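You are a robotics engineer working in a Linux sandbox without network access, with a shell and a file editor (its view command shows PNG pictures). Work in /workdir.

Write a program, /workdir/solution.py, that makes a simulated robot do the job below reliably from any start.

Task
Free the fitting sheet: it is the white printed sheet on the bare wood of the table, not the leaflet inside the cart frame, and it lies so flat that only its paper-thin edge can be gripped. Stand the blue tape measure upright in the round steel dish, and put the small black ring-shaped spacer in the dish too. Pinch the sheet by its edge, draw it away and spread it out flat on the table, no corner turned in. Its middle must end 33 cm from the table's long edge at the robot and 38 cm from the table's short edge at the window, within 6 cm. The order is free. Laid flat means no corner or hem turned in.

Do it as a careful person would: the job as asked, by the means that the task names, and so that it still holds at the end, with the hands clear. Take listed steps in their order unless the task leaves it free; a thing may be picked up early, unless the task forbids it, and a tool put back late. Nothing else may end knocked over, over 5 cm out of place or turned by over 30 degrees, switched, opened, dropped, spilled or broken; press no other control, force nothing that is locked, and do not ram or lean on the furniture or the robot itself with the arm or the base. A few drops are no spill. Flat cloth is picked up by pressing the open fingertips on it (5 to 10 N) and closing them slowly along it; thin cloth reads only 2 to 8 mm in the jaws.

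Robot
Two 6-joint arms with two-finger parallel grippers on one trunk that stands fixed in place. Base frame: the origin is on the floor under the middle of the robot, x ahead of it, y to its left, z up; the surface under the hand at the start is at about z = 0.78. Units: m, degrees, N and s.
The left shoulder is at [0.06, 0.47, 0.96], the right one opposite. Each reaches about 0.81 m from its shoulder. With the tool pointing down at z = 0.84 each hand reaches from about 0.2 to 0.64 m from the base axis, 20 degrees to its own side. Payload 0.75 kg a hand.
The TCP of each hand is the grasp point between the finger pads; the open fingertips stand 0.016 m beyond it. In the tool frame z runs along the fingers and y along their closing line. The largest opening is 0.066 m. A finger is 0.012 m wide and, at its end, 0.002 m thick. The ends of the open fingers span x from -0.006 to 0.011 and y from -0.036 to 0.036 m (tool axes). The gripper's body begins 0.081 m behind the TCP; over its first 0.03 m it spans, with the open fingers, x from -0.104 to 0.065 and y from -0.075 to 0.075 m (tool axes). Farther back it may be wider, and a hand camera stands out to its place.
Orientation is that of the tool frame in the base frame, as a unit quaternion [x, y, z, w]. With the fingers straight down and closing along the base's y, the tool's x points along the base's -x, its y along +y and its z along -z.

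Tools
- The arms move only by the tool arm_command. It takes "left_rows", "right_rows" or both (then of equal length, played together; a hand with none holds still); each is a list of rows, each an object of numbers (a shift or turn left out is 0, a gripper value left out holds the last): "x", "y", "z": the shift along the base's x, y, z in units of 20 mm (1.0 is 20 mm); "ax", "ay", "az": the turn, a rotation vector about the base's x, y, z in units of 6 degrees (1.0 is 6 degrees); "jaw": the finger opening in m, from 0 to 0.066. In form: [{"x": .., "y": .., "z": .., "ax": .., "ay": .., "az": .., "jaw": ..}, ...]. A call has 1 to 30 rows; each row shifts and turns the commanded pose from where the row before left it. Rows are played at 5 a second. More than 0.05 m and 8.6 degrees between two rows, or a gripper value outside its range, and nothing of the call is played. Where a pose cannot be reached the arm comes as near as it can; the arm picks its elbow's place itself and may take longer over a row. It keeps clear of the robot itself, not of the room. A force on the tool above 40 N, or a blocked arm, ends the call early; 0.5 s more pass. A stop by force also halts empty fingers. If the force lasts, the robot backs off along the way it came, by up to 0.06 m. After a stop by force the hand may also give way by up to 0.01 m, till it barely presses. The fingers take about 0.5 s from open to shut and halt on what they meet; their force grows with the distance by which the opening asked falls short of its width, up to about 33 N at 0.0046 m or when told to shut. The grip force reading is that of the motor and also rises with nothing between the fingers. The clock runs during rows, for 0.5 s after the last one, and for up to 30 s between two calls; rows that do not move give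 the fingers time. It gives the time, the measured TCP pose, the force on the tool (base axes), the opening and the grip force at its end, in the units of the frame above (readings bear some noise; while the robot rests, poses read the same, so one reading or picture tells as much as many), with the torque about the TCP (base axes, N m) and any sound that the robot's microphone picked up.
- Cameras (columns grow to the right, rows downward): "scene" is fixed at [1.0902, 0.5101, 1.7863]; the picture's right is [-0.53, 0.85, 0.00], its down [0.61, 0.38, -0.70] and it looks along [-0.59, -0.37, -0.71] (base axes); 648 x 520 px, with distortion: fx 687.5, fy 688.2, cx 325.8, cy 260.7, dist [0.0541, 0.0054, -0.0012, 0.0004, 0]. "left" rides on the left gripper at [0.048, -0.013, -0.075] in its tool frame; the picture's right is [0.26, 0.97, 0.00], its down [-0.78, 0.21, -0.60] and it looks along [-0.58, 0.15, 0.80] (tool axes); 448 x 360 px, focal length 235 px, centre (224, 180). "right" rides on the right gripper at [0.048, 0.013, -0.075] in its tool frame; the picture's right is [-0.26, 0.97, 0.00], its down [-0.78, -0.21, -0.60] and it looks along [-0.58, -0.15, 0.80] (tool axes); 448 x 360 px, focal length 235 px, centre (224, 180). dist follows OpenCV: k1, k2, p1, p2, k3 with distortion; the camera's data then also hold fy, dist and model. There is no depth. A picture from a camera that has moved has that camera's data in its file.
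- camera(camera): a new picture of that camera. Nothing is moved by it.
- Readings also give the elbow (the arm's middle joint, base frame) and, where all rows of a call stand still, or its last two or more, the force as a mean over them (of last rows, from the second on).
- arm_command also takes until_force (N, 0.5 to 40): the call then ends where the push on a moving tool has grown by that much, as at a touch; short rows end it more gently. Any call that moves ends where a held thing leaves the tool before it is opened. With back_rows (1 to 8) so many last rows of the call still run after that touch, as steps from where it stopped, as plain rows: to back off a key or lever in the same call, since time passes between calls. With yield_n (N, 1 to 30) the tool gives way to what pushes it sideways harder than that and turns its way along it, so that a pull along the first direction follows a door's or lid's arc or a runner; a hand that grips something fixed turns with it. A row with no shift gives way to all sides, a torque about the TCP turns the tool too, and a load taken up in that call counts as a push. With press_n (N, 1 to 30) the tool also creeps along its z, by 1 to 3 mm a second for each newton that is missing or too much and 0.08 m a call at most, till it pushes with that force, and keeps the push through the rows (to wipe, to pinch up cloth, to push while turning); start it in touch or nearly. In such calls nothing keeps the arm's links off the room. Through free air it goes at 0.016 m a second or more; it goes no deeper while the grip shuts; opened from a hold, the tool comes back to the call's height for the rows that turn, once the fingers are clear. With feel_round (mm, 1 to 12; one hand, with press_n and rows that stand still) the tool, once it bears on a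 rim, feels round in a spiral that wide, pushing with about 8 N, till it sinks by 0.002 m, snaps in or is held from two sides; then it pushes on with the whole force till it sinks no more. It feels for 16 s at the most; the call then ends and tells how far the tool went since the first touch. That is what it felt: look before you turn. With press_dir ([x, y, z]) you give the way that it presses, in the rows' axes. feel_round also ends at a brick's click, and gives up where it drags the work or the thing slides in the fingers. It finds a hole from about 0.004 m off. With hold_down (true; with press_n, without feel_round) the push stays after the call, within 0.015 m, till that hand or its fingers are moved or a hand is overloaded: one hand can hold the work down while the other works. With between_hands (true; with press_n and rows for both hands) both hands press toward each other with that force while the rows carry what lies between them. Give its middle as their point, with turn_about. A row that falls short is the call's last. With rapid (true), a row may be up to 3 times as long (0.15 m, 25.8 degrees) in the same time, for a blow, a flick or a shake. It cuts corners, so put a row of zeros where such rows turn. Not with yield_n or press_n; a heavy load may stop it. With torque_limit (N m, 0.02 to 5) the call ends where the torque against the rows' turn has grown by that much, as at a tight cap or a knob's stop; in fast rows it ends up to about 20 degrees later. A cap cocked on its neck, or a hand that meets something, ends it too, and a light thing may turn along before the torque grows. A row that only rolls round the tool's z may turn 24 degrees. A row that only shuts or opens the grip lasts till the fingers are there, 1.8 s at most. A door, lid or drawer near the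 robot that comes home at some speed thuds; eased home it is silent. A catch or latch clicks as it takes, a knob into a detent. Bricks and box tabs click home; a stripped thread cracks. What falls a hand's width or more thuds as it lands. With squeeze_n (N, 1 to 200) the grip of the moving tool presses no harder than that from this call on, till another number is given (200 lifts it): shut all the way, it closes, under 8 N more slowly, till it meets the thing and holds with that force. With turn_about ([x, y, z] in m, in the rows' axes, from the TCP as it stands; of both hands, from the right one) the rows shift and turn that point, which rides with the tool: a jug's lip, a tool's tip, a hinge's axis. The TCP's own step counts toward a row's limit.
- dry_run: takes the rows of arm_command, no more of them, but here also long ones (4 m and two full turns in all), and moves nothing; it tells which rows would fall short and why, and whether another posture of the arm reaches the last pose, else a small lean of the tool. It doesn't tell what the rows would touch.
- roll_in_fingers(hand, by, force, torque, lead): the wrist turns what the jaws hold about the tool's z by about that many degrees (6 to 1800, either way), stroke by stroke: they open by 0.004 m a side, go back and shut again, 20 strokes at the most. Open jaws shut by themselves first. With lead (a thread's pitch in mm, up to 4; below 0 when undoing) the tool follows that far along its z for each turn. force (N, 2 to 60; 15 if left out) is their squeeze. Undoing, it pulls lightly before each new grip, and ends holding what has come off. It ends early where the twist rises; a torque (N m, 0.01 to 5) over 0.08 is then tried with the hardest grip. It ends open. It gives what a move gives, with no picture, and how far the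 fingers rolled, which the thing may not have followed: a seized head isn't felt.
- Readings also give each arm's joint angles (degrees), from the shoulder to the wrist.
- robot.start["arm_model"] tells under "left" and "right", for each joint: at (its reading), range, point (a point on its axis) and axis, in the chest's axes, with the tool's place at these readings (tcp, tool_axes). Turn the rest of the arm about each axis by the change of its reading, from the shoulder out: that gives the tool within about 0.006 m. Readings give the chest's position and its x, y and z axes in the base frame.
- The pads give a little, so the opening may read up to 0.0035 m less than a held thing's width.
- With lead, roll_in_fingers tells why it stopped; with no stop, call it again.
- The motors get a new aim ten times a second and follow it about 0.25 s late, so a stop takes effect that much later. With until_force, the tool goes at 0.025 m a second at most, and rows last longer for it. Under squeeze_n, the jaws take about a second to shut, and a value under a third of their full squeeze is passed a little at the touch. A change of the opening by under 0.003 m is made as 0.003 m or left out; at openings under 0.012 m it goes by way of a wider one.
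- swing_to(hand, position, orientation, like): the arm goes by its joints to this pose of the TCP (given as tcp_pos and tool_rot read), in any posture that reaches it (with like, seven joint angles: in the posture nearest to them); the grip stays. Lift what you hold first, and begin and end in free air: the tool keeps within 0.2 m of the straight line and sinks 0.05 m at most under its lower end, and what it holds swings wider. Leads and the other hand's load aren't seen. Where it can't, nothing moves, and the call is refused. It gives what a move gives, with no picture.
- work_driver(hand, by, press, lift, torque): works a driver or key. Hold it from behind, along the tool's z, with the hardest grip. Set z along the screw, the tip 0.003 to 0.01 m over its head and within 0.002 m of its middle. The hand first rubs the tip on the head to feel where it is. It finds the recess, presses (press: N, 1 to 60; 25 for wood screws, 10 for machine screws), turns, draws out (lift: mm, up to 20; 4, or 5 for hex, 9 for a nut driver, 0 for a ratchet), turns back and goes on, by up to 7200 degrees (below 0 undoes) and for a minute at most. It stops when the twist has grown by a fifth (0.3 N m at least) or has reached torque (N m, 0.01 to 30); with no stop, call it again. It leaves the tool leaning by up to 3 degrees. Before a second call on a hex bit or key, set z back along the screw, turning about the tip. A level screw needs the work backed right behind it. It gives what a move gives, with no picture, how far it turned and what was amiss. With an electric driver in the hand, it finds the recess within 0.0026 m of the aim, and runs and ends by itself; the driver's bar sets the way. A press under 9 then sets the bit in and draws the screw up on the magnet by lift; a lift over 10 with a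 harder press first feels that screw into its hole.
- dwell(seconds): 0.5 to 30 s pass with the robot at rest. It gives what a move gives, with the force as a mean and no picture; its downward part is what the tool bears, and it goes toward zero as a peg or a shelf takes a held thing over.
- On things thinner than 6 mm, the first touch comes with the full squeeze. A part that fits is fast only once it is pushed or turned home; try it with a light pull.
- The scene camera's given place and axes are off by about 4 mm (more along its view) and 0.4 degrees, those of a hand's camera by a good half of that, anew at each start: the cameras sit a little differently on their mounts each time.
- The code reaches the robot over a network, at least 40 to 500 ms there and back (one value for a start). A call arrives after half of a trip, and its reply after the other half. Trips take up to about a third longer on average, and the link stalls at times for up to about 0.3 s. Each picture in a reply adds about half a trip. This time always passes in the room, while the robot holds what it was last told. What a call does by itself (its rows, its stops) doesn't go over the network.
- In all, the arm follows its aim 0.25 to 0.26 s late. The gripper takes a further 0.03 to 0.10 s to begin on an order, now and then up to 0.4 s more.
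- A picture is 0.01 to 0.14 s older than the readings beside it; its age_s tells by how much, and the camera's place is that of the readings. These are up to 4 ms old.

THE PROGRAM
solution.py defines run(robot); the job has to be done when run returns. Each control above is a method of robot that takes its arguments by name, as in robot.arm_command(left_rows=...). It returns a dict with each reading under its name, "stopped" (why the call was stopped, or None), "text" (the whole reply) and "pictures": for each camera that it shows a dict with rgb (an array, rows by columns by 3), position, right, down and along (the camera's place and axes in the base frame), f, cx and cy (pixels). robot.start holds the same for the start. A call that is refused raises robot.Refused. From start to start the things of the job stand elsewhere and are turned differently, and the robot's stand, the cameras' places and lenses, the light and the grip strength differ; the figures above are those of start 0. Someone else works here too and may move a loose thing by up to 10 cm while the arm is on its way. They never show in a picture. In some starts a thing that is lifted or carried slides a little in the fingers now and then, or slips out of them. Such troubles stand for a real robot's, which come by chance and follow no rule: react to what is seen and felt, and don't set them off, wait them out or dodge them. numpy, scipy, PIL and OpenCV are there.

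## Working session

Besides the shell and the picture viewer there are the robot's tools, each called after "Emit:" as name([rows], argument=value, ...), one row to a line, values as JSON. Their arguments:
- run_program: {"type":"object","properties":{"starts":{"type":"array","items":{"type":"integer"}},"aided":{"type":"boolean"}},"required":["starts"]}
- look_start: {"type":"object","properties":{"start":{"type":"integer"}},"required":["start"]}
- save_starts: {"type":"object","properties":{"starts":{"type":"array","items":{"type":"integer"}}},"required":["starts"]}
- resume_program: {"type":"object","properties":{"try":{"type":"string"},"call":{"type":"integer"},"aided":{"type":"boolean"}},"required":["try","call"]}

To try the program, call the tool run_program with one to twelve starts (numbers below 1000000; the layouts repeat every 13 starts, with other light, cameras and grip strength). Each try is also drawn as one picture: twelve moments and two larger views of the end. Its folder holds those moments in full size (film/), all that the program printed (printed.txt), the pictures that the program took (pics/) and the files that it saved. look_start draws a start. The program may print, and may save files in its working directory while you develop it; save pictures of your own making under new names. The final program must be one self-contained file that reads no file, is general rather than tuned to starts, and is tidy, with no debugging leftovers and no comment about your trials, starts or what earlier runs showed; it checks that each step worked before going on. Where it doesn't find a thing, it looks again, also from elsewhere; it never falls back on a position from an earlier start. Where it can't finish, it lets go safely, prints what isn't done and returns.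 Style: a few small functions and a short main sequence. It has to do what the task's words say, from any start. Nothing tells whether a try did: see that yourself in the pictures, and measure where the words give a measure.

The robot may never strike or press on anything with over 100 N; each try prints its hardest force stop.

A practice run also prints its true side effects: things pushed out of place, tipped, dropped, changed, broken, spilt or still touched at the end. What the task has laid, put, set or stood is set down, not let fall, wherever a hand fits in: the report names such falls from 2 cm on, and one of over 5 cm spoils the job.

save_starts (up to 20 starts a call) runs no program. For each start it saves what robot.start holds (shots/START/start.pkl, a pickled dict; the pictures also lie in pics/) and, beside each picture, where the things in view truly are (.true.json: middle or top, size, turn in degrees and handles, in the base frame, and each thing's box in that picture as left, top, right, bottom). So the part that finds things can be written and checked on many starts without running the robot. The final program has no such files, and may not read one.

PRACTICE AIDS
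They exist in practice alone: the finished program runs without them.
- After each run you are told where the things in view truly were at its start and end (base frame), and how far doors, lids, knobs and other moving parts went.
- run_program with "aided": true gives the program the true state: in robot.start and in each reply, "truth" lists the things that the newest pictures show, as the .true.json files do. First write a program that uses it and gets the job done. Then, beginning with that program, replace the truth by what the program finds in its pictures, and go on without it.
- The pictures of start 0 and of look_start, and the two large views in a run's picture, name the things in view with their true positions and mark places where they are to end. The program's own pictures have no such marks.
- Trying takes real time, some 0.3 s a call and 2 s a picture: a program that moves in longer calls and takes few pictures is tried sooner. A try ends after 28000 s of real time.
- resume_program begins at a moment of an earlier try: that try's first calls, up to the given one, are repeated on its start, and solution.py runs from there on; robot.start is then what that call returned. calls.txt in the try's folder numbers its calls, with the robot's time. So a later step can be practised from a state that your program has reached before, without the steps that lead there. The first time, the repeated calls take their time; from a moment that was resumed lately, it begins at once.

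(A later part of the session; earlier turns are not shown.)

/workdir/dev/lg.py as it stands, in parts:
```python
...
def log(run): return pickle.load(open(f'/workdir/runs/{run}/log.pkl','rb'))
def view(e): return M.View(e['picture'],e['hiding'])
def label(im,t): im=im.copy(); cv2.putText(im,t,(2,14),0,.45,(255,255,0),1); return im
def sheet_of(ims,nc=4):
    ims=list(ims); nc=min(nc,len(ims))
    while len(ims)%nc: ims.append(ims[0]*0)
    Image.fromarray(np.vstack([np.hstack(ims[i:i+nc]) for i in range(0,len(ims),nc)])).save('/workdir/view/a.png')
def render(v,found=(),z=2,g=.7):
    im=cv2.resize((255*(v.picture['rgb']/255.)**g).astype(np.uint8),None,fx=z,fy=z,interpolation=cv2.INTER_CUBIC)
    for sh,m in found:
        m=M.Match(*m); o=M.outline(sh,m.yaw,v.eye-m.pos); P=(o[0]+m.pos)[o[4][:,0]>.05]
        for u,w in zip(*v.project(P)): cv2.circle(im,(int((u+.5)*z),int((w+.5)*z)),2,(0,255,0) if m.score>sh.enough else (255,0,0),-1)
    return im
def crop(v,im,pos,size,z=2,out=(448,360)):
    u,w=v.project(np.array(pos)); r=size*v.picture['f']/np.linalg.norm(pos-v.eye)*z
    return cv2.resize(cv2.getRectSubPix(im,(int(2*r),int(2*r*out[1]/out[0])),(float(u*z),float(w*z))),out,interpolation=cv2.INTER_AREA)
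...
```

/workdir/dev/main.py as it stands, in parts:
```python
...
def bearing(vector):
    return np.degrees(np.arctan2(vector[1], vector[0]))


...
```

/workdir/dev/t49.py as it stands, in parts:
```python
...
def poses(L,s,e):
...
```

```bash
cd /workdir && cat dev/build.sh && cat dev/suffix.py && cat dev/r4.py && cat dev/r5.py && cat dev/t49.py && cat dev/t48.py
```

```text
#!/bin/bash
cd /workdir; cat dev/main.py dev/suffix.py $@ > solution.py; python3 -c "import solution"


# ---- development logging ----
import pickle as _pk, sys as _sys
_L = dict(views=[], finds=[], events=[], calls=[]); _S = {'truth': {}, 'robot': None, 'rd': {}}
_NAMES = {id(v): k for k, v in list(globals().items()) if isinstance(v, Shape)}
for _t in [v for v in list(globals().values()) if isinstance(v, Thing)]:
    _NAMES[id(_t.far)] = _t.name; _NAMES[id(_t.close)] = _t.name + '@close'; _NAMES[id(_t.in_dish)] = _t.name + '@dish'
class _Robot:
    def __init__(s, r): s._r = r
    def __getattr__(s, k):
        f = getattr(s._r, k)
        if k in ('start', 'Refused'): return f
        def g(**a):
            r = f(**a); _S['n'] = _S.get('n', 0) + 1
            for t in r.get('truth') or []: _S['truth'][t['name']] = t
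            _S['rd'].update({q: v for q, v in r.items() if q.startswith(('left', 'right', 'time'))})
            _L['calls'].append(dict(n=_S['n'], k=k, rd=dict(_S['rd']), truth={q: _S['truth'].get(q) for q in ('tape measure', 'wheel spacer', 'wheel fitting sheet', 'steel parts dish')}, rows=a, by=[_sys._getframe(i).f_code.co_name for i in range(1, 5)]))
            if r.get('stopped'): _ev('STOP', r['stopped'][:150], *[r[q] for q in r if q.endswith(('contact_force','torque','tcp_pos')) and q.split('_')[0]+'_rows' in a])
            return r
        return g
def _ev(*a): _L['events'].append((_S.get('n', 0), _S['rd'].get('time', 0), *a))
_vi = View.__init__
def _view(s, picture, hiding=()):
    _vi(s, picture, hiding); s.index = len(_L['views'])
    _L['views'].append(dict(picture=picture, hiding=list(hiding), truth=dict(_S['truth']), rd=dict(_S['rd']), call=_S.get('n', 0), by=_sys._getframe(2).f_code.co_name))
View.__init__ = _view
_bm = best_match
def best_match(view, shape, places, yaws):
    m = _bm(view, shape, places, yaws); name = _NAMES.get(id(shape), '?')
    _L['finds'].append((view.index, name, tuple(m), places.mean(0)))
    _ev('see', view.index, name, np.round(m.pos[:3 if shape.slack else 2], 3).tolist(), round(float(m.yaw)), round(float(m.score), 2), '' if m.score > shape.enough else 'NO')
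    return m
def _trace(name):
    f = globals()[name]
    def g(*a, **k):
        _ev('>' + name, *[x.side if isinstance(x, Arm) else x.name for x in a if isinstance(x, (Arm, Thing))])
        r = f(*a, **k); arm = next((x for x in a if isinstance(x, Arm)), None)
        _ev('<' + name, np.round(r, 3).tolist() if isinstance(r, np.ndarray) else bool(r) if r is not None else None, *([np.round(arm.pos, 3).tolist(), arm.width] if arm else []))
        return r
    globals()[name] = g
for _n in 'stow hover grasp set_down pass_on put_in_dish seen_in_dish survey scoop_corner slide_sheet pinch_corner draw_sheet lies_flat bring_to_edge reseat_tape drift_at_dish'.split():
    if _n in globals(): _trace(_n)
_run = run
def run(robot):
    try: (globals().get('_test') or _run)(_Robot(robot))
    finally:
        _pk.dump(_L, open('log.pkl', 'wb'))
        open('events.txt', 'w').write('\n'.join('%d %.0f ' % e[:2] + ' '.join(map(str, e[2:])) for e in _L['events']) + '\n')
        print(' '.join(e[2][1:4] + {True: '+', False: '-', None: ''}.get(e[3] if not isinstance(e[3], list) else True) for e in _L['events'] if e[2][0] == '<'), 'stops', sum(e[2] == 'STOP' for e in _L['events']))

_ft = feel_table
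def feel_table(arm, sheet):
    l = _ft(arm, sheet); print('level %.1f' % ((l - TABLE) * 1000), end=' '); return l
_op = off_pad_middle
def off_pad_middle(arm):
    o = _op(arm); print('%d:%.0f' % (arm.width * 1000, o * 1000), end=' '); return o
def _test(robot):
    job = Job(robot)
    job.sheet = job.find(SHEET, np.array([0.47, 0.15, TABLE]), np.array([0.17, 0.25]), swing=30)
    job.corner = near_corner(job.sheet) + [0.02, 0.24, 0]
    print(lay_sheet(job))

def _test(robot):
    job = Job(robot); arm = job.left; arm.jaw(0.06)
    pose = scoop_poses(np.array([0.25, 0.28, 0.86]), 26)[0]; arm.travel(pose[:3], pose[3:])
    def poses(c, h, lean, roll):
        angles = (h, lean, roll); tool = attitude(angles)
        tips = [c + turned([0.005, gap, 0], h) + tool.apply(UP) * d for gap, d in ((0.006, -0.014), (0.018, 0.02), (0.0, 0.02))]
        return np.array([np.r_[t - tool.apply(LOWER_TIP), angles] for t in tips])
    said = 0
    for y in (0.23, 0.28, 0.33):
        for lean, roll in ((0, -32), (-8, -32), (-16, -32), (-8, -36)):
            out = []
            for x in (0.23, 0.245, 0.26):
                lo, hi = 8, 56
                while hi - lo > 3:
                    h = (lo + hi) / 2
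                    t = robot.dry_run(left_rows=arm.rows(poses(np.array([x, y, 0.783]), h, lean, roll)))['text']
                    if 'fall short' in t:
                        hi = h
                        if said < 3 and h < 35: said += 1; print(t[:400])
                    else: lo = h
                out.append(lo)
            print(y, lean, roll, out)
    job.view()
import sys,os,glob; sys.path.insert(0,'/workdir/dev')
from lg import *
from scipy.optimize import least_squares
from scipy.ndimage import map_coordinates
Rot=M.Rotation
# sheet frame: origin near corner, x along short edge, y out beyond the short edge
def proj(p,x,P):
    q=(P-x[:3])@Rot.from_rotvec(x[3:]).as_matrix(); q[:,2]=np.maximum(q[:,2],1e-3); return q[:,:2]/q[:,2:]*p['f']+[p['cx'],p['cy']]
def start(v,m):
    A=Rot.from_euler('z',-m[1],degrees=True)
    return np.r_[A.apply(v.eye-m[0]),(A*Rot.from_matrix(v.axes.T)).as_rotvec()]
C=np.array([[0,0,0],[.216,0,0],[.216,-.284,0],[0,-.284,0.]])
def edges(v,x):
    p=v.picture; g=cv2.GaussianBlur(np.float32(p['rgb'][...,2]),(0,0),.8); free=cv2.erode(v.free,np.ones((5,5)))
    t=np.linspace(.01,.99,70)[:,None]; P=np.vstack([C[i]+(C[(i+1)%4]-C[i])*t for i in range(4)]); Dv=np.repeat(M.normalised(np.roll(C,-1,0)-C),70,0); side=np.repeat(range(4),70)
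    N=np.cross(M.UP,Dv); P[:,2]-=.0015*np.clip(1-P[:,0]/.04,0,1)**2
    for reach in (30,25,18,12,8,5,4,3):
        u=proj(p,x,P); d=M.normalised(proj(p,x,P+Dv*1e-4)-u); n=np.c_[d[:,1],-d[:,0]]; n*=np.sign(((proj(p,x,P+N*1e-4)-u)*n).sum(1))[:,None]
        s=np.arange(-reach,reach+.1,.25); U=u[:,None]+n[:,None]*s[:,None]
        S=lambda im,U:map_coordinates(im,[U[...,1],U[...,0]],order=1,cval=0)
        c=S(g,U-n[:,None]*1.2)-S(g,U+n[:,None]*1.2); c2=np.minimum(S(g,U-n[:,None]*3),S(g,U-n[:,None]*6))-np.maximum(S(g,U+n[:,None]*3),S(g,U+n[:,None]*6))
        c=np.where((c2>25)&(S(free,U)>.99)&(S(free,U+n[:,None]*6)>.99),c,0); k=c.argmax(1); ok=c.max(1)>15; T=U[np.arange(len(k)),k]
        x0=x.copy()
        r=least_squares(lambda y:np.r_[((proj(p,y,P[ok])-T[ok])*n[ok]).sum(1),(y-x0)*[20,20,20,3,3,3]],x,loss='cauchy',f_scale=max(reach/6,.5)); x=r.x
    res=r.fun[:-6]; return x,[int(((side[ok]==i)&(abs(res)<1)).sum()) for i in range(4)]
def chain(a,xa,b,xb):
    K=lambda p:np.array([[p['f'],0,p['cx']],[0,p['f'],p['cy']],[0,0,1]])
    def Hm(p,x): R=Rot.from_rotvec(x[3:]).as_matrix().T; return K(p)@np.c_[R[:,:2],-R@x[:3]]
    def prep(p):
        g=np.log(p['rgb'].astype(np.float32).mean(2)+10); g=cv2.GaussianBlur(g,(0,0),1)-cv2.GaussianBlur(g,(0,0),6); return np.clip(128+g*700,0,255).astype(np.uint8)
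    ga,gb=prep(a.picture),prep(b.picture); e=lambda v:cv2.erode(np.uint8(v.free*255),np.ones((15,15),np.uint8),borderValue=0)
    for it in range(4):
        H=Hm(b.picture,xb)@np.linalg.inv(Hm(a.picture,xa)); wa=cv2.warpPerspective(ga,H,(448,360)); mm=cv2.warpPerspective(e(a),H,(448,360))&e(b)
        p0=cv2.goodFeaturesToTrack(wa,500,.003,5,mask=mm); P=cv2.perspectiveTransform(p0,np.linalg.inv(Hm(b.picture,xb)))[:,0]
        p1,st,_=cv2.calcOpticalFlowPyrLK(wa,gb,p0,None,winSize=(17,17),maxLevel=max(2-it,0))
        ok=(st[:,0]>0)&(P[:,0]>-.002)&(P[:,0]<.218)&(P[:,1]<.002)&(P[:,1]>-.286); P=np.c_[P,0*P[:,0]][ok]
        r=least_squares(lambda y:(proj(b.picture,y,P)-p1[ok,0]).ravel(),xb,loss='cauchy',f_scale=max(2-it,.4)); xb=r.x
    return xb,int((abs(r.fun.reshape(-1,2)).max(1)<.7).sum())
def poses(L,s,e):
    F=[(L['views'][k],m) for k,n,m,*_ in L['finds'] if s<L['views'][k]['call']<=e and n=='SHEET_CORNER']; out=[]
    for i,(en,m) in enumerate(F):
        v=view(en); x=start(v,m)
        if i==0: x,n=edges(v,x)
        else:
            x[3:]=(dR*Rot.from_rotvec(x[3:])).as_rotvec(); ray=Rot.from_rotvec(x[3:]).apply(v.axes@(m[0]-v.eye)); x[:3]=-ray/-ray[2]*(v.eye[2]-m[0][2]+dz)
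            x,n=chain(pv,px,v,x)
        x0=start(v,m); dR=Rot.from_rotvec(x[3:])*Rot.from_rotvec(x0[3:]).inv(); dz=x[2]-x0[2]; pv,px=v,x
        q=Rot.from_quat(en['rd']['left_tool_rot']); pos=np.array(en['rd']['left_tcp_pos']); tip=pos+q.apply([.005,.03,.016])
        T=Rot.from_rotvec(x[3:])*Rot.from_matrix(v.axes.T).inv()
        ang=lambda q:((q*M.DOWN.inv()).as_euler('ZYX',degrees=True)*[1,-1,1])
        ttip=x[:3]+T.apply(tip-v.eye)
        out.append(dict(n=n,read=ang(q),true=ang(T*q),ttip=ttip,rtip=M.turned(tip-m[0],-m[1]),atip=tip,tc=(T*q).inv().apply(-ttip),bc=q.inv().apply(m[0]-tip),yaw=m[1]))
    return out
if __name__=='__main__':
  for a in sys.argv[1:]:
    r,k=(a+':0').split(':')[:2]; L=log(r)
    s=[e[0] for e in L['events'] if e[2]=='>scoop_corner'][int(k)]; e=min(x[0] for x in L['events'] if x[2]=='<scoop_corner' and x[0]>s)
    print(a); mm=lambda a:str((a*1000).round().astype(int).tolist()).ljust(15)
    for o in poses(L,s,e): print('  read',o['read'].round(1),'true',o['true'].round(1),'tip read',mm(o['atip']),'true',mm(o['ttip']),'believed',mm(o['rtip']),'corner in tool true',mm(o['tc']),'believed',mm(o['bc']),o['n'])
import sys,os,glob; sys.path.insert(0,'/workdir/dev')
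from lg import *
from t46 import on_pad
for r in sys.argv[1:]:
    r=r.replace('runs/',''); L=log(r)
    ev=[e for e in L['events'] if e[2] in('>pinch_corner','<pinch_corner')]
    C={c['n']:c for c in L['calls']}
    for e,end in zip(ev[::2],ev[1::2]):
        V=[v for v in L['views'] if e[0]<v['call']<=end[0] and not v['hiding']]
        c0=C[e[0]]; t0=c0['truth']['wheel fitting sheet']; z0=c0['rd']['left_tcp_pos'][2]
        def tr(rd,t):
            s=' h%.0f'%((rd['left_tcp_pos'][2]-z0)*1000)
            if t: s+=' z%.0f p%.0f'%((t['own_corners'][2][2]-.78)*1000,M.apart(np.array(t['centre']),np.array(t0['centre']))*1000)
            return s
        print(r[:3],r[9:].rjust(5),'OK' if end[3] else 'p-',' | '.join(on_pad(v)+tr(v['rd'],v['truth'].get('wheel fitting sheet')) for v in V),'w',end[5])
```

```bash
cd /workdir && ls runs | tail -30 && cat dev/lg.py && cat dev/pv2.py
```

```text
085_start2016
085_start2017
085_start2018
085_start2020
085_start2021
086_start114
086_start2012
086_start23
086_start36
086_start49
086_start62
087_start2012
087_start3000
087_start3001
087_start3002
087_start3003
087_start3004
087_start3005
087_start3006
087_start3007
087_start49
088_start3001
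089_start3005
090_start3007
091_start3002
092_start3001
093_start3005
094_start3007
095_start3002
096_start3001
import sys,pickle,importlib; sys.path.insert(0,'/workdir/dev')
import numpy as np, cv2
from PIL import Image
import main as M
def shapes():
    S={k:v for k,v in vars(M).items() if isinstance(v,M.Shape)}
    for t in [v for v in vars(M).values() if isinstance(v,M.Thing)]: S[t.name]=t.far; S[t.name+'@close']=t.close; S[t.name+'@dish']=t.in_dish
    return S
def log(run): return pickle.load(open(f'/workdir/runs/{run}/log.pkl','rb'))
def view(e): return M.View(e['picture'],e['hiding'])
def label(im,t): im=im.copy(); cv2.putText(im,t,(2,14),0,.45,(255,255,0),1); return im
def sheet_of(ims,nc=4):
    ims=list(ims); nc=min(nc,len(ims))
    while len(ims)%nc: ims.append(ims[0]*0)
    Image.fromarray(np.vstack([np.hstack(ims[i:i+nc]) for i in range(0,len(ims),nc)])).save('/workdir/view/a.png')
def render(v,found=(),z=2,g=.7):
    im=cv2.resize((255*(v.picture['rgb']/255.)**g).astype(np.uint8),None,fx=z,fy=z,interpolation=cv2.INTER_CUBIC)
    for sh,m in found:
        m=M.Match(*m); o=M.outline(sh,m.yaw,v.eye-m.pos); P=(o[0]+m.pos)[o[4][:,0]>.05]
        for u,w in zip(*v.project(P)): cv2.circle(im,(int((u+.5)*z),int((w+.5)*z)),2,(0,255,0) if m.score>sh.enough else (255,0,0),-1)
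    return im
def crop(v,im,pos,size,z=2,out=(448,360)):
    u,w=v.project(np.array(pos)); r=size*v.picture['f']/np.linalg.norm(pos-v.eye)*z
    return cv2.resize(cv2.getRectSubPix(im,(int(2*r),int(2*r*out[1]/out[0])),(float(u*z),float(w*z))),out,interpolation=cv2.INTER_AREA)
def tile(L,i,tag='',zoom=None,draw=True,out=(448,360)):
    S=shapes(); e=L['views'][i]; v=view(e); F=[(S[n],m) for k,n,m,*_ in L['finds'] if k==i and n in S]
    im=render(v,F if draw else ())
    if zoom and F: im=crop(v,im,F[-1][1][0],zoom,out=out)
    elif 'dist' in e['picture']: im=crop(v,im,np.array([.47,.08,.78]),.38,out=out)
    else: im=cv2.resize(im,out,interpolation=cv2.INTER_AREA)
    return label(im,f"{tag}{i} c{e['call']} "+' '.join('%.2f'%m[2] for _,m in F))
def sheetline(e):
    t=e['truth'].get('wheel fitting sheet'); C=np.array(t['own_corners'])
    return 'c %.3f %.3f yaw %.0f'%(*t['centre'][:2],M.bearing(C[0]-C[3])),((C[:,2]-.78)*1000).round().astype(int).tolist(),'top %.0f'%((t['top_z']-.78)*1000),'C2',C[2,:2].tolist(),np.round(e['rd']['left_tcp_pos'],3).tolist(),e['rd']['left_grip_width']
if __name__=='__main__':
    ims=[]
    for a in sys.argv[1:]:
        run,sel=a.split(':',1); L=log(run)
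        for i in np.atleast_1d(eval('np.r_[%s]'%sel)): ims.append(tile(L,int(i)%len(L['views']),run.replace('_start','/')+' '))
    sheet_of(ims,4 if len(ims)!=6 else 3)
import sys; sys.path.insert(0,'/workdir/dev')
from lg import *
from t46 import on_pad
ims=[]
for a in sys.argv[1:]:
    r,k=a.split(':'); L=log(r)
    S=[e[0] for e in L['events'] if e[2]=='>scoop_corner']; E=[e[0] for e in L['events'] if e[2]=='<pinch_corner']
    s=S[int(k)]; e=min(x for x in E if x>s); seen=set(); V=[]
    for i,v in enumerate(L['views']):
        if s<v['call']<=e and v['call'] not in seen: seen.add(v['call']); V.append(v)
    V=V[1:7]
    for v in V:
        vw=M.View(v['picture']); im=render(vw,g=.45); rd=v['rd']; q=M.Rotation.from_quat(rd['left_tool_rot']); w=rd['left_grip_width']
        for x,z in ((.005,.016),(.005,.006),(.005,-.004),(.005,-.014),(-.001,.016),(.011,.016),(-.001,-.004),(.011,-.004)):
            u,vv=vw.project(np.array(rd['left_tcp_pos'])+q.apply([x,w/2,z])); cv2.circle(im,(int(2*u),int(2*vv)),2,(0,255,0),-1)
        c=np.array(v['truth']['wheel fitting sheet']['own_corners'])[2] if v['truth'] else np.zeros(3)
        ims.append(label(im[130:430,380:680],f"{on_pad(v)} C{(c*1000).round().astype(int).tolist()}"))
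        print(a,v['call'],np.round(rd['left_tcp_pos'],3),c,v['truth'].get('wheel fitting sheet',{}).get('centre'))
    ims+=[ims[0]*0]*(6-len(V))
sheet_of(ims,6)
```

```bash
cd /workdir && cat > dev/t50.py <<'E'
import sys; sys.path.insert(0,'/workdir/dev')
from t49 import *
for r in sys.argv[1:]:
    r=r.replace('runs/',''); L=log(r)
    S=[e for e in L['events'] if e[2]=='>scoop_corner']
    for k,s in enumerate(S):
        e=min(x[0] for x in L['events'] if x[2]=='<scoop_corner' and x[0]>s[0])
        nxt=S[k+1][0] if k+1<len(S) else 1e9
        p=[x for x in L['events'] if x[2]=='<pinch_corner' and s[0]<x[0]<nxt]
        try: O=poses(L,s[0],e)
        except Exception as ex: print(r,k,'ERR'); continue
        if not O: continue
        o=O[-1]; F=[m for kk,n,m,*_ in L['finds'] if s[0]<L['views'][kk]['call']<=e and n=='SHEET_CORNER']
        print(r[:3],r[9:].rjust(5),k,'OK' if p and p[0][3] else '--','read',o['read'].round(),'true',o['true'].round(),'seen yaw',[round(float(m[1])) for m in F],'x',[round(m[0][0]*1000) for m in F],'sc',[round(float(m[2]),2) for m in F],flush=True)
E
python3 dev/t50.py runs/087_* runs/09[2-5]_* runs/085_* 2>&1 | tail -50
```

```text
087  2012 0 OK read [ 31.  -0. -32.] true [ 22.  -7. -27.] seen yaw [10, 9, 10] x [253, 255, 257] sc [0.92, 0.91, 0.91]
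087  3000 0 OK read [ 31.  -0. -32.] true [ 22.  -7. -27.] seen yaw [10, 9, 10] x [254, 257, 259] sc [0.92, 0.92, 0.92]
087  3001 0 -- read [ 31.  -0. -32.] true [ 14.  -4. -31.] seen yaw [15, 16, 16] x [243, 254, 263] sc [0.93, 0.92, 0.91]
087  3001 1 -- read [ 28.  -0. -32.] true [ 10.  -4. -31.] seen yaw [15, 16, 16] x [245, 252, 263] sc [0.93, 0.92, 0.91]
087  3001 2 -- read [ 32.  -0. -32.] true [ 18. -14. -16.] seen yaw [15, 17, 17] x [249, 258, 269] sc [0.94, 0.92, 0.91]
087  3001 3 -- read [ 35.  -0. -32.] true [ 17.  -2. -31.] seen yaw [11, 8, 15] x [261, 277, 276] sc [0.63, 0.63, 0.73]
087  3001 4 -- read [ 31.  -1. -31.] true [ 13.  29. -35.] seen yaw [11, 12, 16] x [275, 295, 292] sc [0.63, 0.58, 0.58]
087  3001 5 -- read [ 31.  -0. -32.] true [ 10.  10. -54.] seen yaw [13, 14, 14] x [273, 293, 292] sc [0.65, 0.61, 0.61]
087  3001 6 -- read [ 32.  -1. -32.] true [-176.  -56.   40.] seen yaw [10, 12, 16] x [275, 295, 289] sc [0.64, 0.57, 0.57]
087  3001 7 -- read [ 32.  -1. -32.] true [ 64.  41. -71.] seen yaw [10, 12, 16] x [274, 295, 315] sc [0.65, 0.58, 0.57]
087  3002 0 OK read [ 24.  -0. -32.] true [ 19.  -2. -32.] seen yaw [6, 6, 5] x [240, 237, 234] sc [0.92, 0.92, 0.92]
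087  3002 1 OK read [ 28.  -0. -32.] true [ 28.  -1. -33.] seen yaw [1, 1, 0] x [251, 249, 247] sc [0.92, 0.91, 0.92]
087  3003 0 OK read [ 28.  -0. -32.] true [ 25.  -4. -32.] seen yaw [3, 3, 3] x [242, 239, 234] sc [0.92, 0.92, 0.92]
087  3004 0 OK read [ 31.   0. -32.] true [ 29.  -1. -32.] seen yaw [3, 3, 2] x [247, 245, 243] sc [0.93, 0.93, 0.93]
087  3005 0 -- read [ 31.  -0. -32.] true [ 19.  -5. -29.] seen yaw [10, 11, 12] x [252, 259, 266] sc [0.91, 0.91, 0.92]
087  3005 1 -- read [ 30.  -0. -32.] true [ 15.  -7. -31.] seen yaw [13, 13, 14] x [242, 249, 256] sc [0.91, 0.91, 0.91]
087  3005 2 -- read [ 25.  -0. -32.] true [ 12.   1. -29.] seen yaw [13, 14, 14] x [242, 247, 255] sc [0.91, 0.91, 0.92]
087  3005 3 OK read [ 33.  -0. -32.] true [ 18.  -6. -34.] seen yaw [12, 13, 14] x [243, 252, 258] sc [0.91, 0.91, 0.91]
087  3006 0 OK read [ 28.  -0. -32.] true [ 24.  -2. -31.] seen yaw [4, 4, 4] x [240, 240, 241] sc [0.93, 0.93, 0.93]
087  3007 0 OK read [ 31.   0. -32.] true [ 25.  -7. -30.] seen yaw [7, 6, 6] x [258, 253, 246] sc [0.89, 0.93, 0.92]
087    49 0 OK read [ 31.  -0. -32.] true [ 21.  -6. -28.] seen yaw [9, 10, 10] x [253, 254, 257] sc [0.93, 0.93, 0.93]
092  3001 0 -- read [ 24.   0. -32.] true [  8.   6. -27.] seen yaw [15, 16, 15, 17] x [235, 238, 251, 250] sc [0.92, 0.91, 0.9, 0.89]
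092  3001 1 -- read [ 24.   0. -33.] true [  8.   6. -28.] seen yaw [15, 16, 18, 18] x [235, 240, 252, 251] sc [0.92, 0.91, 0.9, 0.89]
092  3001 2 -- read [ 22.   0. -32.] true [  0.   7. -27.] seen yaw [20, 22, 21, 23] x [231, 237, 249, 247] sc [0.91, 0.9, 0.89, 0.9]
092  3001 3 OK read [ 28.   0. -32.] true [ 12.   6. -27.] seen yaw [15, 16, 18, 18] x [242, 248, 259, 259] sc [0.92, 0.91, 0.89, 0.89]
093  3005 0 OK read [ 31.  -0. -32.] true [ 20.   2. -28.] seen yaw [10, 11, 12, 12] x [244, 250, 257, 256] sc [0.91, 0.91, 0.92, 0.88]
094  3007 0 OK read [ 31.   0. -32.] true [ 25.   1. -28.] seen yaw [7, 6, 7, 7] x [252, 247, 239, 238] sc [0.84, 0.93, 0.92, 0.89]
095  3002 0 OK read [ 25.   0. -32.] true [ 19.  -1. -32.] seen yaw [7, 6, 6, 6] x [235, 231, 229, 231] sc [0.91, 0.92, 0.92, 0.9]
085  2014 0 OK read [ 21.   0. -32.] true [ 16.   0. -33.] seen yaw [5, 6, 5] x [235, 232, 230] sc [0.92, 0.93, 0.93]
085  2015 0 OK read [ 28.  -0. -32.] true [ 25.  -3. -33.] seen yaw [4, 3, 3] x [241, 238, 233] sc [0.93, 0.93, 0.92]
085  2016 0 OK read [ 28.  -0. -32.] true [ 24.  -1. -33.] seen yaw [3, 3, 3] x [245, 244, 241] sc [0.92, 0.92, 0.92]
085  2017 0 OK read [ 32.  -0. -32.] true [ 21.  -2. -27.] seen yaw [10, 10, 11] x [247, 254, 259] sc [0.91, 0.91, 0.92]
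085  2018 0 -- read [ 33.  -0. -32.] true [ 26.  -8. -33.] seen yaw [5, 4, 4] x [244, 245, 245] sc [0.93, 0.92, 0.92]
085  2018 1 OK read [ 34.   0. -32.] true [ 25. -10. -34.] seen yaw [6, 7, 7] x [252, 252, 252] sc [0.93, 0.92, 0.92]
085  2018 2 OK read [ 29.  -0. -32.] true [ 19.  -1. -32.] seen yaw [10, 10, 10] x [243, 243, 243] sc [0.93, 0.92, 0.92]
085  2020 0 OK read [ 28.   0. -32.] true [ 25.   1. -30.] seen yaw [2, 2, 3] x [242, 246, 249] sc [0.92, 0.92, 0.92]
085  2021 0 OK read [ 29.   0. -32.] true [ 25.  -2. -32.] seen yaw [3, 3, 4] x [236, 233, 233] sc [0.92, 0.91, 0.91]
```

```bash
cd /workdir && cat > dev/t51.py <<'E'
import sys; sys.path.insert(0,'/workdir/dev')
from lg import *
L=log(sys.argv[1]); a,b=int(sys.argv[2]),int(sys.argv[3])
for c in L['calls']:
    if a<=c['n']<=b and c['k']!='dry_run':
        t=c['truth']['wheel fitting sheet']
        s=''
        if t: C=np.array(t['own_corners']); s='c %.3f %.3f yaw %.0f C2 %s'%(*t['centre'][:2],M.bearing(C[0]-C[3]),(C[2]*1000).round().astype(int).tolist())
        print(c['n'],c['k'][:6],[x for x in c['by'] if x not in('play','glide','move','view')][:2],(np.array(c['rd']['left_tcp_pos'])*1000).round().astype(int).tolist(),c['rd']['left_grip_width'],s)
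E
grep -n -E "scoop|pinch|survey|slide|bring|STOP" runs/087_start3001/events.txt | head -60; grep -n -E "scoop|pinch|survey|slide|bring|STOP" runs/092_start3001/events.txt | head -60
```

```text
80:140 160 >bring_to_edge
81:140 160 >survey
85:146 168 <survey True
86:146 168 >slide_sheet left
87:156 186 <slide_sheet None [0.338, 0.155, 0.839] 0.0
88:156 186 >survey
92:163 195 <survey True
93:163 195 <bring_to_edge True
94:163 195 >scoop_corner left
98:181 212 <scoop_corner True [0.283, 0.254, 0.795] 0.0597
99:181 212 >pinch_corner left
100:187 217 <pinch_corner False [0.274, 0.249, 0.798] 0.0448
102:192 228 >bring_to_edge
103:192 228 >survey
107:196 232 <survey True
108:196 232 >slide_sheet left
109:205 250 <slide_sheet None [0.488, 0.18, 0.841] 0.0
110:205 250 >survey
114:212 259 <survey True
115:212 259 >slide_sheet left
116:222 278 <slide_sheet None [0.361, 0.136, 0.839] 0.0
117:222 278 >survey
121:229 286 <survey True
122:229 286 <bring_to_edge True
123:229 286 >scoop_corner left
127:245 301 <scoop_corner True [0.283, 0.252, 0.794] 0.06
128:245 301 >pinch_corner left
129:251 306 <pinch_corner False [0.275, 0.248, 0.798] 0.0448
131:256 315 >bring_to_edge
132:256 315 >survey
136:260 320 <survey True
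137:260 320 >slide_sheet left
138:270 338 <slide_sheet None [0.34, 0.195, 0.838] 0.0
139:270 338 >survey
143:277 346 <survey True
144:277 346 <bring_to_edge True
145:277 346 >scoop_corner left
149:293 362 <scoop_corner True [0.292, 0.251, 0.794] 0.06
150:293 362 >pinch_corner left
151:295 364 <pinch_corner False [0.288, 0.254, 0.795] 0.0456
153:300 374 >bring_to_edge
154:300 374 >survey
158:305 380 <survey True
159:305 380 <bring_to_edge True
160:305 380 >scoop_corner left
164:318 392 <scoop_corner True [0.296, 0.249, 0.795] 0.06
165:318 392 >pinch_corner left
166:320 394 <pinch_corner False [0.292, 0.249, 0.796] 0.0448
168:325 404 >bring_to_edge
169:325 404 >survey
173:330 410 <survey True
174:330 410 <bring_to_edge True
175:330 410 >scoop_corner left
179:345 425 STOP stopped in row 3 (left hand): the force on the tool passed its limit at 46 N (the readings are from after the stop); the commanded pose is now the mea [0.297, 0.3214, 0.7931] [-0.5, 1.8, 1.0] [-0.39, 0.04, -0.19]
180:345 425 <scoop_corner False [0.297, 0.321, 0.793] 0.0597
182:350 459 >bring_to_edge
183:350 459 >survey
187:354 464 <survey True
188:354 464 <bring_to_edge True
189:354 464 >scoop_corner left
2:1 0 >bring_to_edge
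3:1 0 >survey
7:6 196 <survey True
8:6 196 <bring_to_edge True
9:6 196 >scoop_corner left
14:32 225 <scoop_corner True [0.266, 0.248, 0.798] 0.0597
15:32 225 >pinch_corner left
16:45 237 <pinch_corner False [0.245, 0.242, 0.825] 0.0285
18:50 247 >bring_to_edge
19:50 247 >survey
23:55 252 <survey True
24:55 252 >slide_sheet left
25:65 271 <slide_sheet None [0.492, 0.174, 0.838] 0.0
26:65 271 >survey
30:72 280 <survey True
31:72 280 >slide_sheet left
32:82 299 <slide_sheet None [0.331, 0.145, 0.839] 0.0
33:82 299 >survey
37:89 308 <survey True
38:89 308 <bring_to_edge True
39:89 308 >scoop_corner left
44:115 338 <scoop_corner True [0.268, 0.246, 0.799] 0.0597
45:115 338 >pinch_corner left
46:128 351 <pinch_corner False [0.251, 0.239, 0.829] 0.0277
48:133 360 >bring_to_edge
49:133 360 >survey
53:138 366 <survey True
54:138 366 <bring_to_edge True
55:138 366 >scoop_corner left
60:169 397 <scoop_corner True [0.264, 0.213, 0.799] 0.06
61:169 397 >pinch_corner left
62:175 403 <pinch_corner False [0.263, 0.213, 0.811] 0.0452
64:180 413 >bring_to_edge
65:180 413 >survey
69:184 418 <survey True
70:184 418 >slide_sheet left
71:194 436 <slide_sheet None [0.338, 0.239, 0.839] 0.0
72:194 436 >survey
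76:201 444 <survey True
77:201 444 <bring_to_edge True
78:201 444 >scoop_corner left
83:224 471 <scoop_corner True [0.276, 0.257, 0.798] 0.0597
84:224 471 >pinch_corner left
85:243 489 <pinch_corner True [0.268, 0.253, 0.842] 0.0015
```

```bash
cd /workdir && python3 dev/t51.py 087_start3001 205 230 && echo ... && python3 dev/t51.py 087_start3001 340 382
```

```text
205 arm_co ['slide_sheet'] [488, 180, 841] 0.0 
206 arm_co ['rise'] [493, 177, 928] 0.0 
207 arm_co ['cross'] [166, 182, 1071] 0.0 
208 camera ['survey', 'g'] [166, 182, 1071] 0.0 
209 arm_co ['jaw', 'survey'] [165, 183, 1072] 0.0661 
210 arm_co ['cross'] [340, 410, 1016] 0.0661 
211 arm_co ['travel'] [342, 408, 1010] 0.0661 
212 camera ['survey', 'g'] [342, 408, 1010] 0.0661 
213 arm_co ['jaw', 'slide_sheet'] [343, 407, 1010] 0.0 
214 arm_co ['cross'] [417, 144, 927] 0.0 
215 arm_co ['travel'] [421, 134, 816] 0.0 
216 arm_co ['travel'] [417, 138, 809] 0.0 
217 arm_co ['press', 'slide_sheet'] [418, 137, 798] 0.0 
218 arm_co ['press', 'slide_sheet'] [418, 137, 798] 0.0 
219 arm_co ['slide_sheet', 'g'] [371, 139, 798] 0.0 
220 arm_co ['slide_sheet', 'g'] [363, 139, 798] 0.0 
221 arm_co ['slide_sheet'] [349, 146, 814] 0.0 
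222 arm_co ['slide_sheet'] [361, 136, 839] 0.0 
223 arm_co ['rise'] [364, 134, 929] 0.0 
224 arm_co ['cross'] [166, 185, 1063] 0.0 
225 camera ['survey', 'g'] [166, 185, 1063] 0.0 
226 arm_co ['jaw', 'survey'] [164, 187, 1064] 0.0661 
227 arm_co ['cross'] [313, 402, 1018] 0.0661 
228 arm_co ['travel'] [318, 402, 1010] 0.0661 
229 camera ['survey', 'g'] [318, 402, 1010] 0.0661 
230 arm_co ['jaw', 'scoop_corner'] [319, 402, 1010] 0.06 
...
340 arm_co ['scoop_corner'] [296, 321, 790] 0.0597 
341 arm_co ['scoop_corner'] [299, 320, 791] 0.0597 
342 arm_co ['scoop_corner'] [300, 320, 791] 0.0604 
343 arm_co ['scoop_corner'] [300, 319, 791] 0.0604 
344 camera ['scoop_corner', 'g'] [300, 319, 791] 0.0604 
345 arm_co ['scoop_corner'] [297, 321, 793] 0.0597 
346 arm_co ['let_sheet_go', 'lay_sheet'] [296, 320, 793] 0.0452 
347 arm_co ['let_sheet_go'] [280, 351, 804] 0.0452 
348 arm_co ['rise'] [280, 352, 927] 0.0452 
349 arm_co ['cross'] [162, 191, 1054] 0.0452 
350 camera ['lay_sheet', 'work'] [162, 191, 1054] 0.0452 
351 camera ['survey', 'g'] [162, 191, 1054] 0.0452 
352 arm_co ['jaw', 'survey'] [163, 191, 1055] 0.0661 
353 arm_co ['cross'] [321, 418, 1012] 0.0661 
354 camera ['survey', 'g'] [321, 418, 1012] 0.0661 
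355 arm_co ['jaw', 'scoop_corner'] [322, 418, 1011] 0.06 
356 arm_co ['cross'] [268, 295, 927] 0.06 
357 arm_co ['travel'] [266, 288, 850] 0.06 
358 arm_co ['travel'] [266, 294, 841] 0.06 
359 camera ['scoop_corner', 'g'] [266, 294, 841] 0.06 
361 arm_co ['scoop_corner'] [282, 325, 824] 0.06 
362 arm_co ['scoop_corner'] [279, 325, 822] 0.06 
363 arm_co ['scoop_corner'] [278, 323, 821] 0.06 
364 arm_co ['scoop_corner'] [278, 324, 821] 0.06 
365 camera ['scoop_corner', 'g'] [278, 324, 821] 0.06 
366 arm_co ['scoop_corner'] [299, 321, 794] 0.06 
367 arm_co ['scoop_corner'] [300, 320, 794] 0.06 
368 arm_co ['scoop_corner'] [300, 320, 793] 0.0608 
369 arm_co ['scoop_corner'] [299, 320, 793] 0.06 
370 camera ['scoop_corner', 'g'] [299, 320, 793] 0.06 
371 arm_co ['scoop_corner'] [298, 322, 793] 0.0604 
372 arm_co ['let_sheet_go', 'lay_sheet'] [296, 321, 794] 0.0448 
373 arm_co ['let_sheet_go'] [282, 351, 805] 0.0448 
374 arm_co ['rise'] [278, 354, 927] 0.0448 
375 arm_co ['cross'] [164, 192, 1054] 0.0448 
376 camera ['lay_sheet', 'work'] [164, 192, 1054] 0.0448 
377 camera ['survey', 'g'] [164, 192, 1054] 0.0448 
378 arm_co ['jaw', 'survey'] [164, 191, 1055] 0.0661 
379 arm_co ['cross'] [319, 415, 1011] 0.0661 
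380 arm_co ['travel'] [321, 419, 1009] 0.0661 
381 camera ['survey', 'g'] [321, 419, 1009] 0.0661 
382 arm_co ['jaw', 'scoop_corner'] [322, 420, 1010] 0.06 
```

```bash
cd /workdir && python3 dev/t51.py 087_start3001 277 305; sed -n 140,160p runs/087_start3001/events.txt
```

```text
277 camera ['survey', 'g'] [321, 401, 1012] 0.0661 
278 arm_co ['jaw', 'scoop_corner'] [321, 401, 1012] 0.06 
279 arm_co ['cross'] [268, 286, 926] 0.06 
280 arm_co ['travel'] [265, 284, 851] 0.06 
281 arm_co ['travel'] [263, 285, 842] 0.06 
282 camera ['scoop_corner', 'g'] [263, 285, 842] 0.06 
284 arm_co ['scoop_corner'] [254, 268, 821] 0.06 
285 arm_co ['scoop_corner'] [254, 271, 819] 0.06 
286 arm_co ['scoop_corner'] [253, 271, 819] 0.06 
287 arm_co ['scoop_corner'] [254, 270, 820] 0.06 
288 camera ['scoop_corner', 'g'] [254, 270, 820] 0.06 
289 arm_co ['scoop_corner'] [266, 267, 801] 0.06 
290 arm_co ['scoop_corner'] [267, 265, 794] 0.06 
291 camera ['scoop_corner', 'g'] [267, 265, 794] 0.06 
292 arm_co ['scoop_corner'] [291, 249, 795] 0.06 
293 arm_co ['scoop_corner'] [292, 251, 794] 0.06 
294 arm_co ['pinch_corner', 'g'] [288, 254, 795] 0.0456 
295 camera ['off_pad_middle', 'centre_on_pad'] [288, 254, 795] 0.0456 
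296 arm_co ['let_sheet_go', 'lay_sheet'] [291, 252, 800] 0.0452 
297 arm_co ['let_sheet_go'] [274, 280, 813] 0.0452 
298 arm_co ['rise'] [271, 281, 926] 0.0452 
299 arm_co ['cross'] [166, 190, 1056] 0.0452 
300 camera ['lay_sheet', 'work'] [166, 190, 1056] 0.0452 
301 camera ['survey', 'g'] [166, 190, 1056] 0.0452 
302 arm_co ['jaw', 'survey'] [165, 189, 1057] 0.0661 
303 arm_co ['cross'] [316, 396, 1014] 0.0661 
304 arm_co ['travel'] [318, 400, 1010] 0.0661 
305 camera ['survey', 'g'] [318, 400, 1010] 0.0661 
273 341 see 65 SHEET [0.371, 0.153] 4 0.93 
277 346 see 66 SHEET_CORNER [0.246, 0.263] 15 0.87 
277 346 see 66 TABLE_CORNER [0.242, 0.508] 9 0.85 
277 346 <survey True
277 346 <bring_to_edge True
277 346 >scoop_corner left
282 352 see 67 SHEET_CORNER [0.249, 0.269] 15 0.94 
288 357 see 68 SHEET_CORNER [0.258, 0.271] 17 0.92 
291 359 see 69 SHEET_CORNER [0.269, 0.276] 17 0.91 
293 362 <scoop_corner True [0.292, 0.251, 0.794] 0.06
293 362 >pinch_corner left
295 364 <pinch_corner False [0.288, 0.254, 0.795] 0.0456
300 374 see 72 SHEET [0.373, 0.156] 7 0.83 
300 374 >bring_to_edge
300 374 >survey
301 374 see 73 SHEET [0.374, 0.156] 7 0.84 
305 380 see 74 SHEET_CORNER [0.247, 0.242] 27 0.87 
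305 380 see 74 TABLE_CORNER [0.24, 0.509] 10 0.84 
305 380 <survey True
305 380 <bring_to_edge True
305 380 >scoop_corner left
```

```bash
cd /workdir && python3 dev/lg.py 087_start3001:67,69,70,72,74,75
```

```text
(no output)
```

View /workdir/view/a.png

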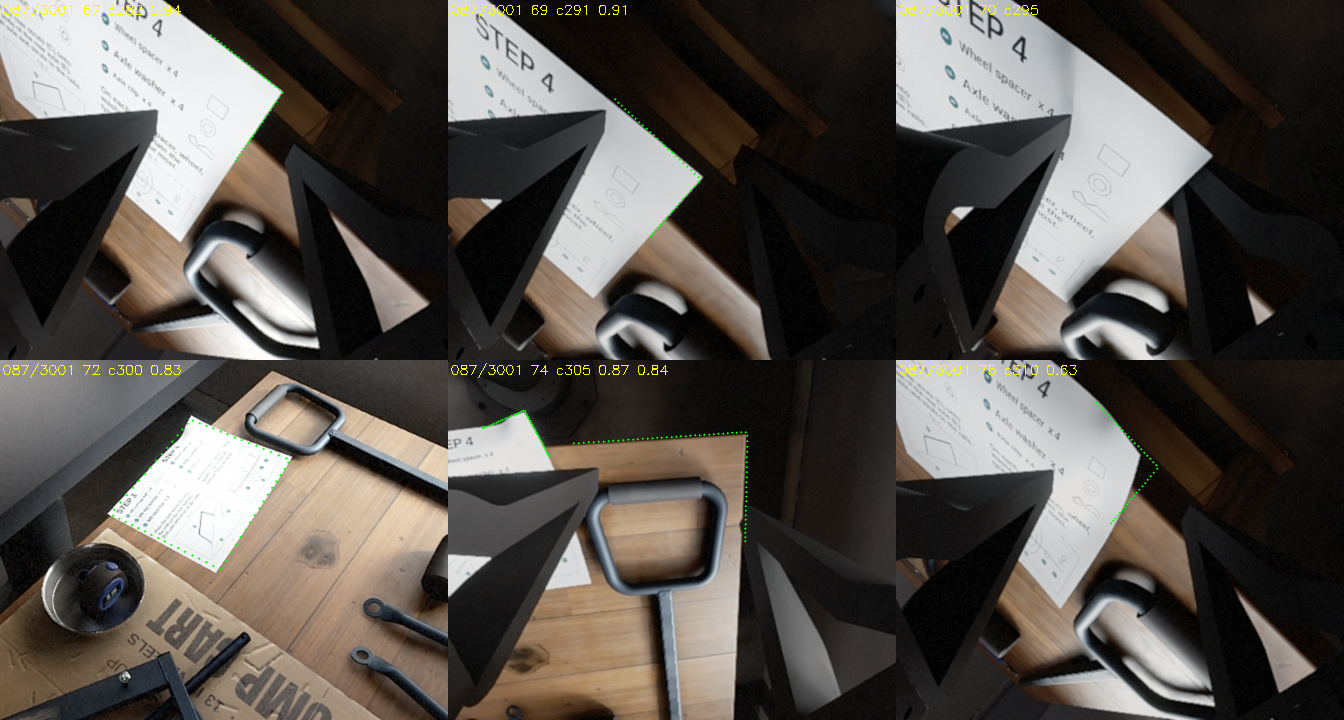

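```bash
cd /workdir && ls runs/087_start3001 runs/087_start3001/film; cat runs/087_start3001/printed.txt; cat > dev/t52.py <<'E'
import sys; sys.path.insert(0,'/workdir/dev')
from lg import *
L=log('087_start3001'); ims=[]
for i in (65,72,len(L['views'])-1):
    while 'dist' not in L['views'][i]['picture']: i-=1
    v=view(L['views'][i]); im=render(v,z=4,g=1); ims.append(label(crop(v,im,np.array([.36,.24,.78]),.17,z=4,out=(560,450)),str(i)))
for i in (66,70,74):
    v=view(L['views'][i]); ims.append(label(cv2.resize(render(v,z=2,g=.8),(560,450)),str(i)))
sheet_of(ims,3)
E
python3 dev/t52.py
```

```text
runs/087_start3001:
calls.txt
events.txt
film
film.png
log.pkl
pics
printed.txt
solution.py

runs/087_start3001/film:
00_0s.png
01_27s.png
02_64s.png
03_114s.png
04_163s.png
05_253s.png
06_315s.png
07_374s.png
08_405s.png
09_516s.png
10_573s.png
11_633s.png
Not done: the sheet is not seen flat at its place.
dri+ hov+ gra+ set+ put+ see+ sto dri+ hov+ gra+ set+ pas hov+ gra+ set+ put+ see+ sto see+ see+ sur+ sli sur+ bri+ sco+ pin- sur+ sli sur+ sli sur+ bri+ sco+ pin- sur+ sli sur+ bri+ sco+ pin- sur+ bri+ sco+ pin- sur+ bri+ sco- sur+ bri+ sco- sur+ bri+ sco- sur+ bri+ sco- stops 5
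```

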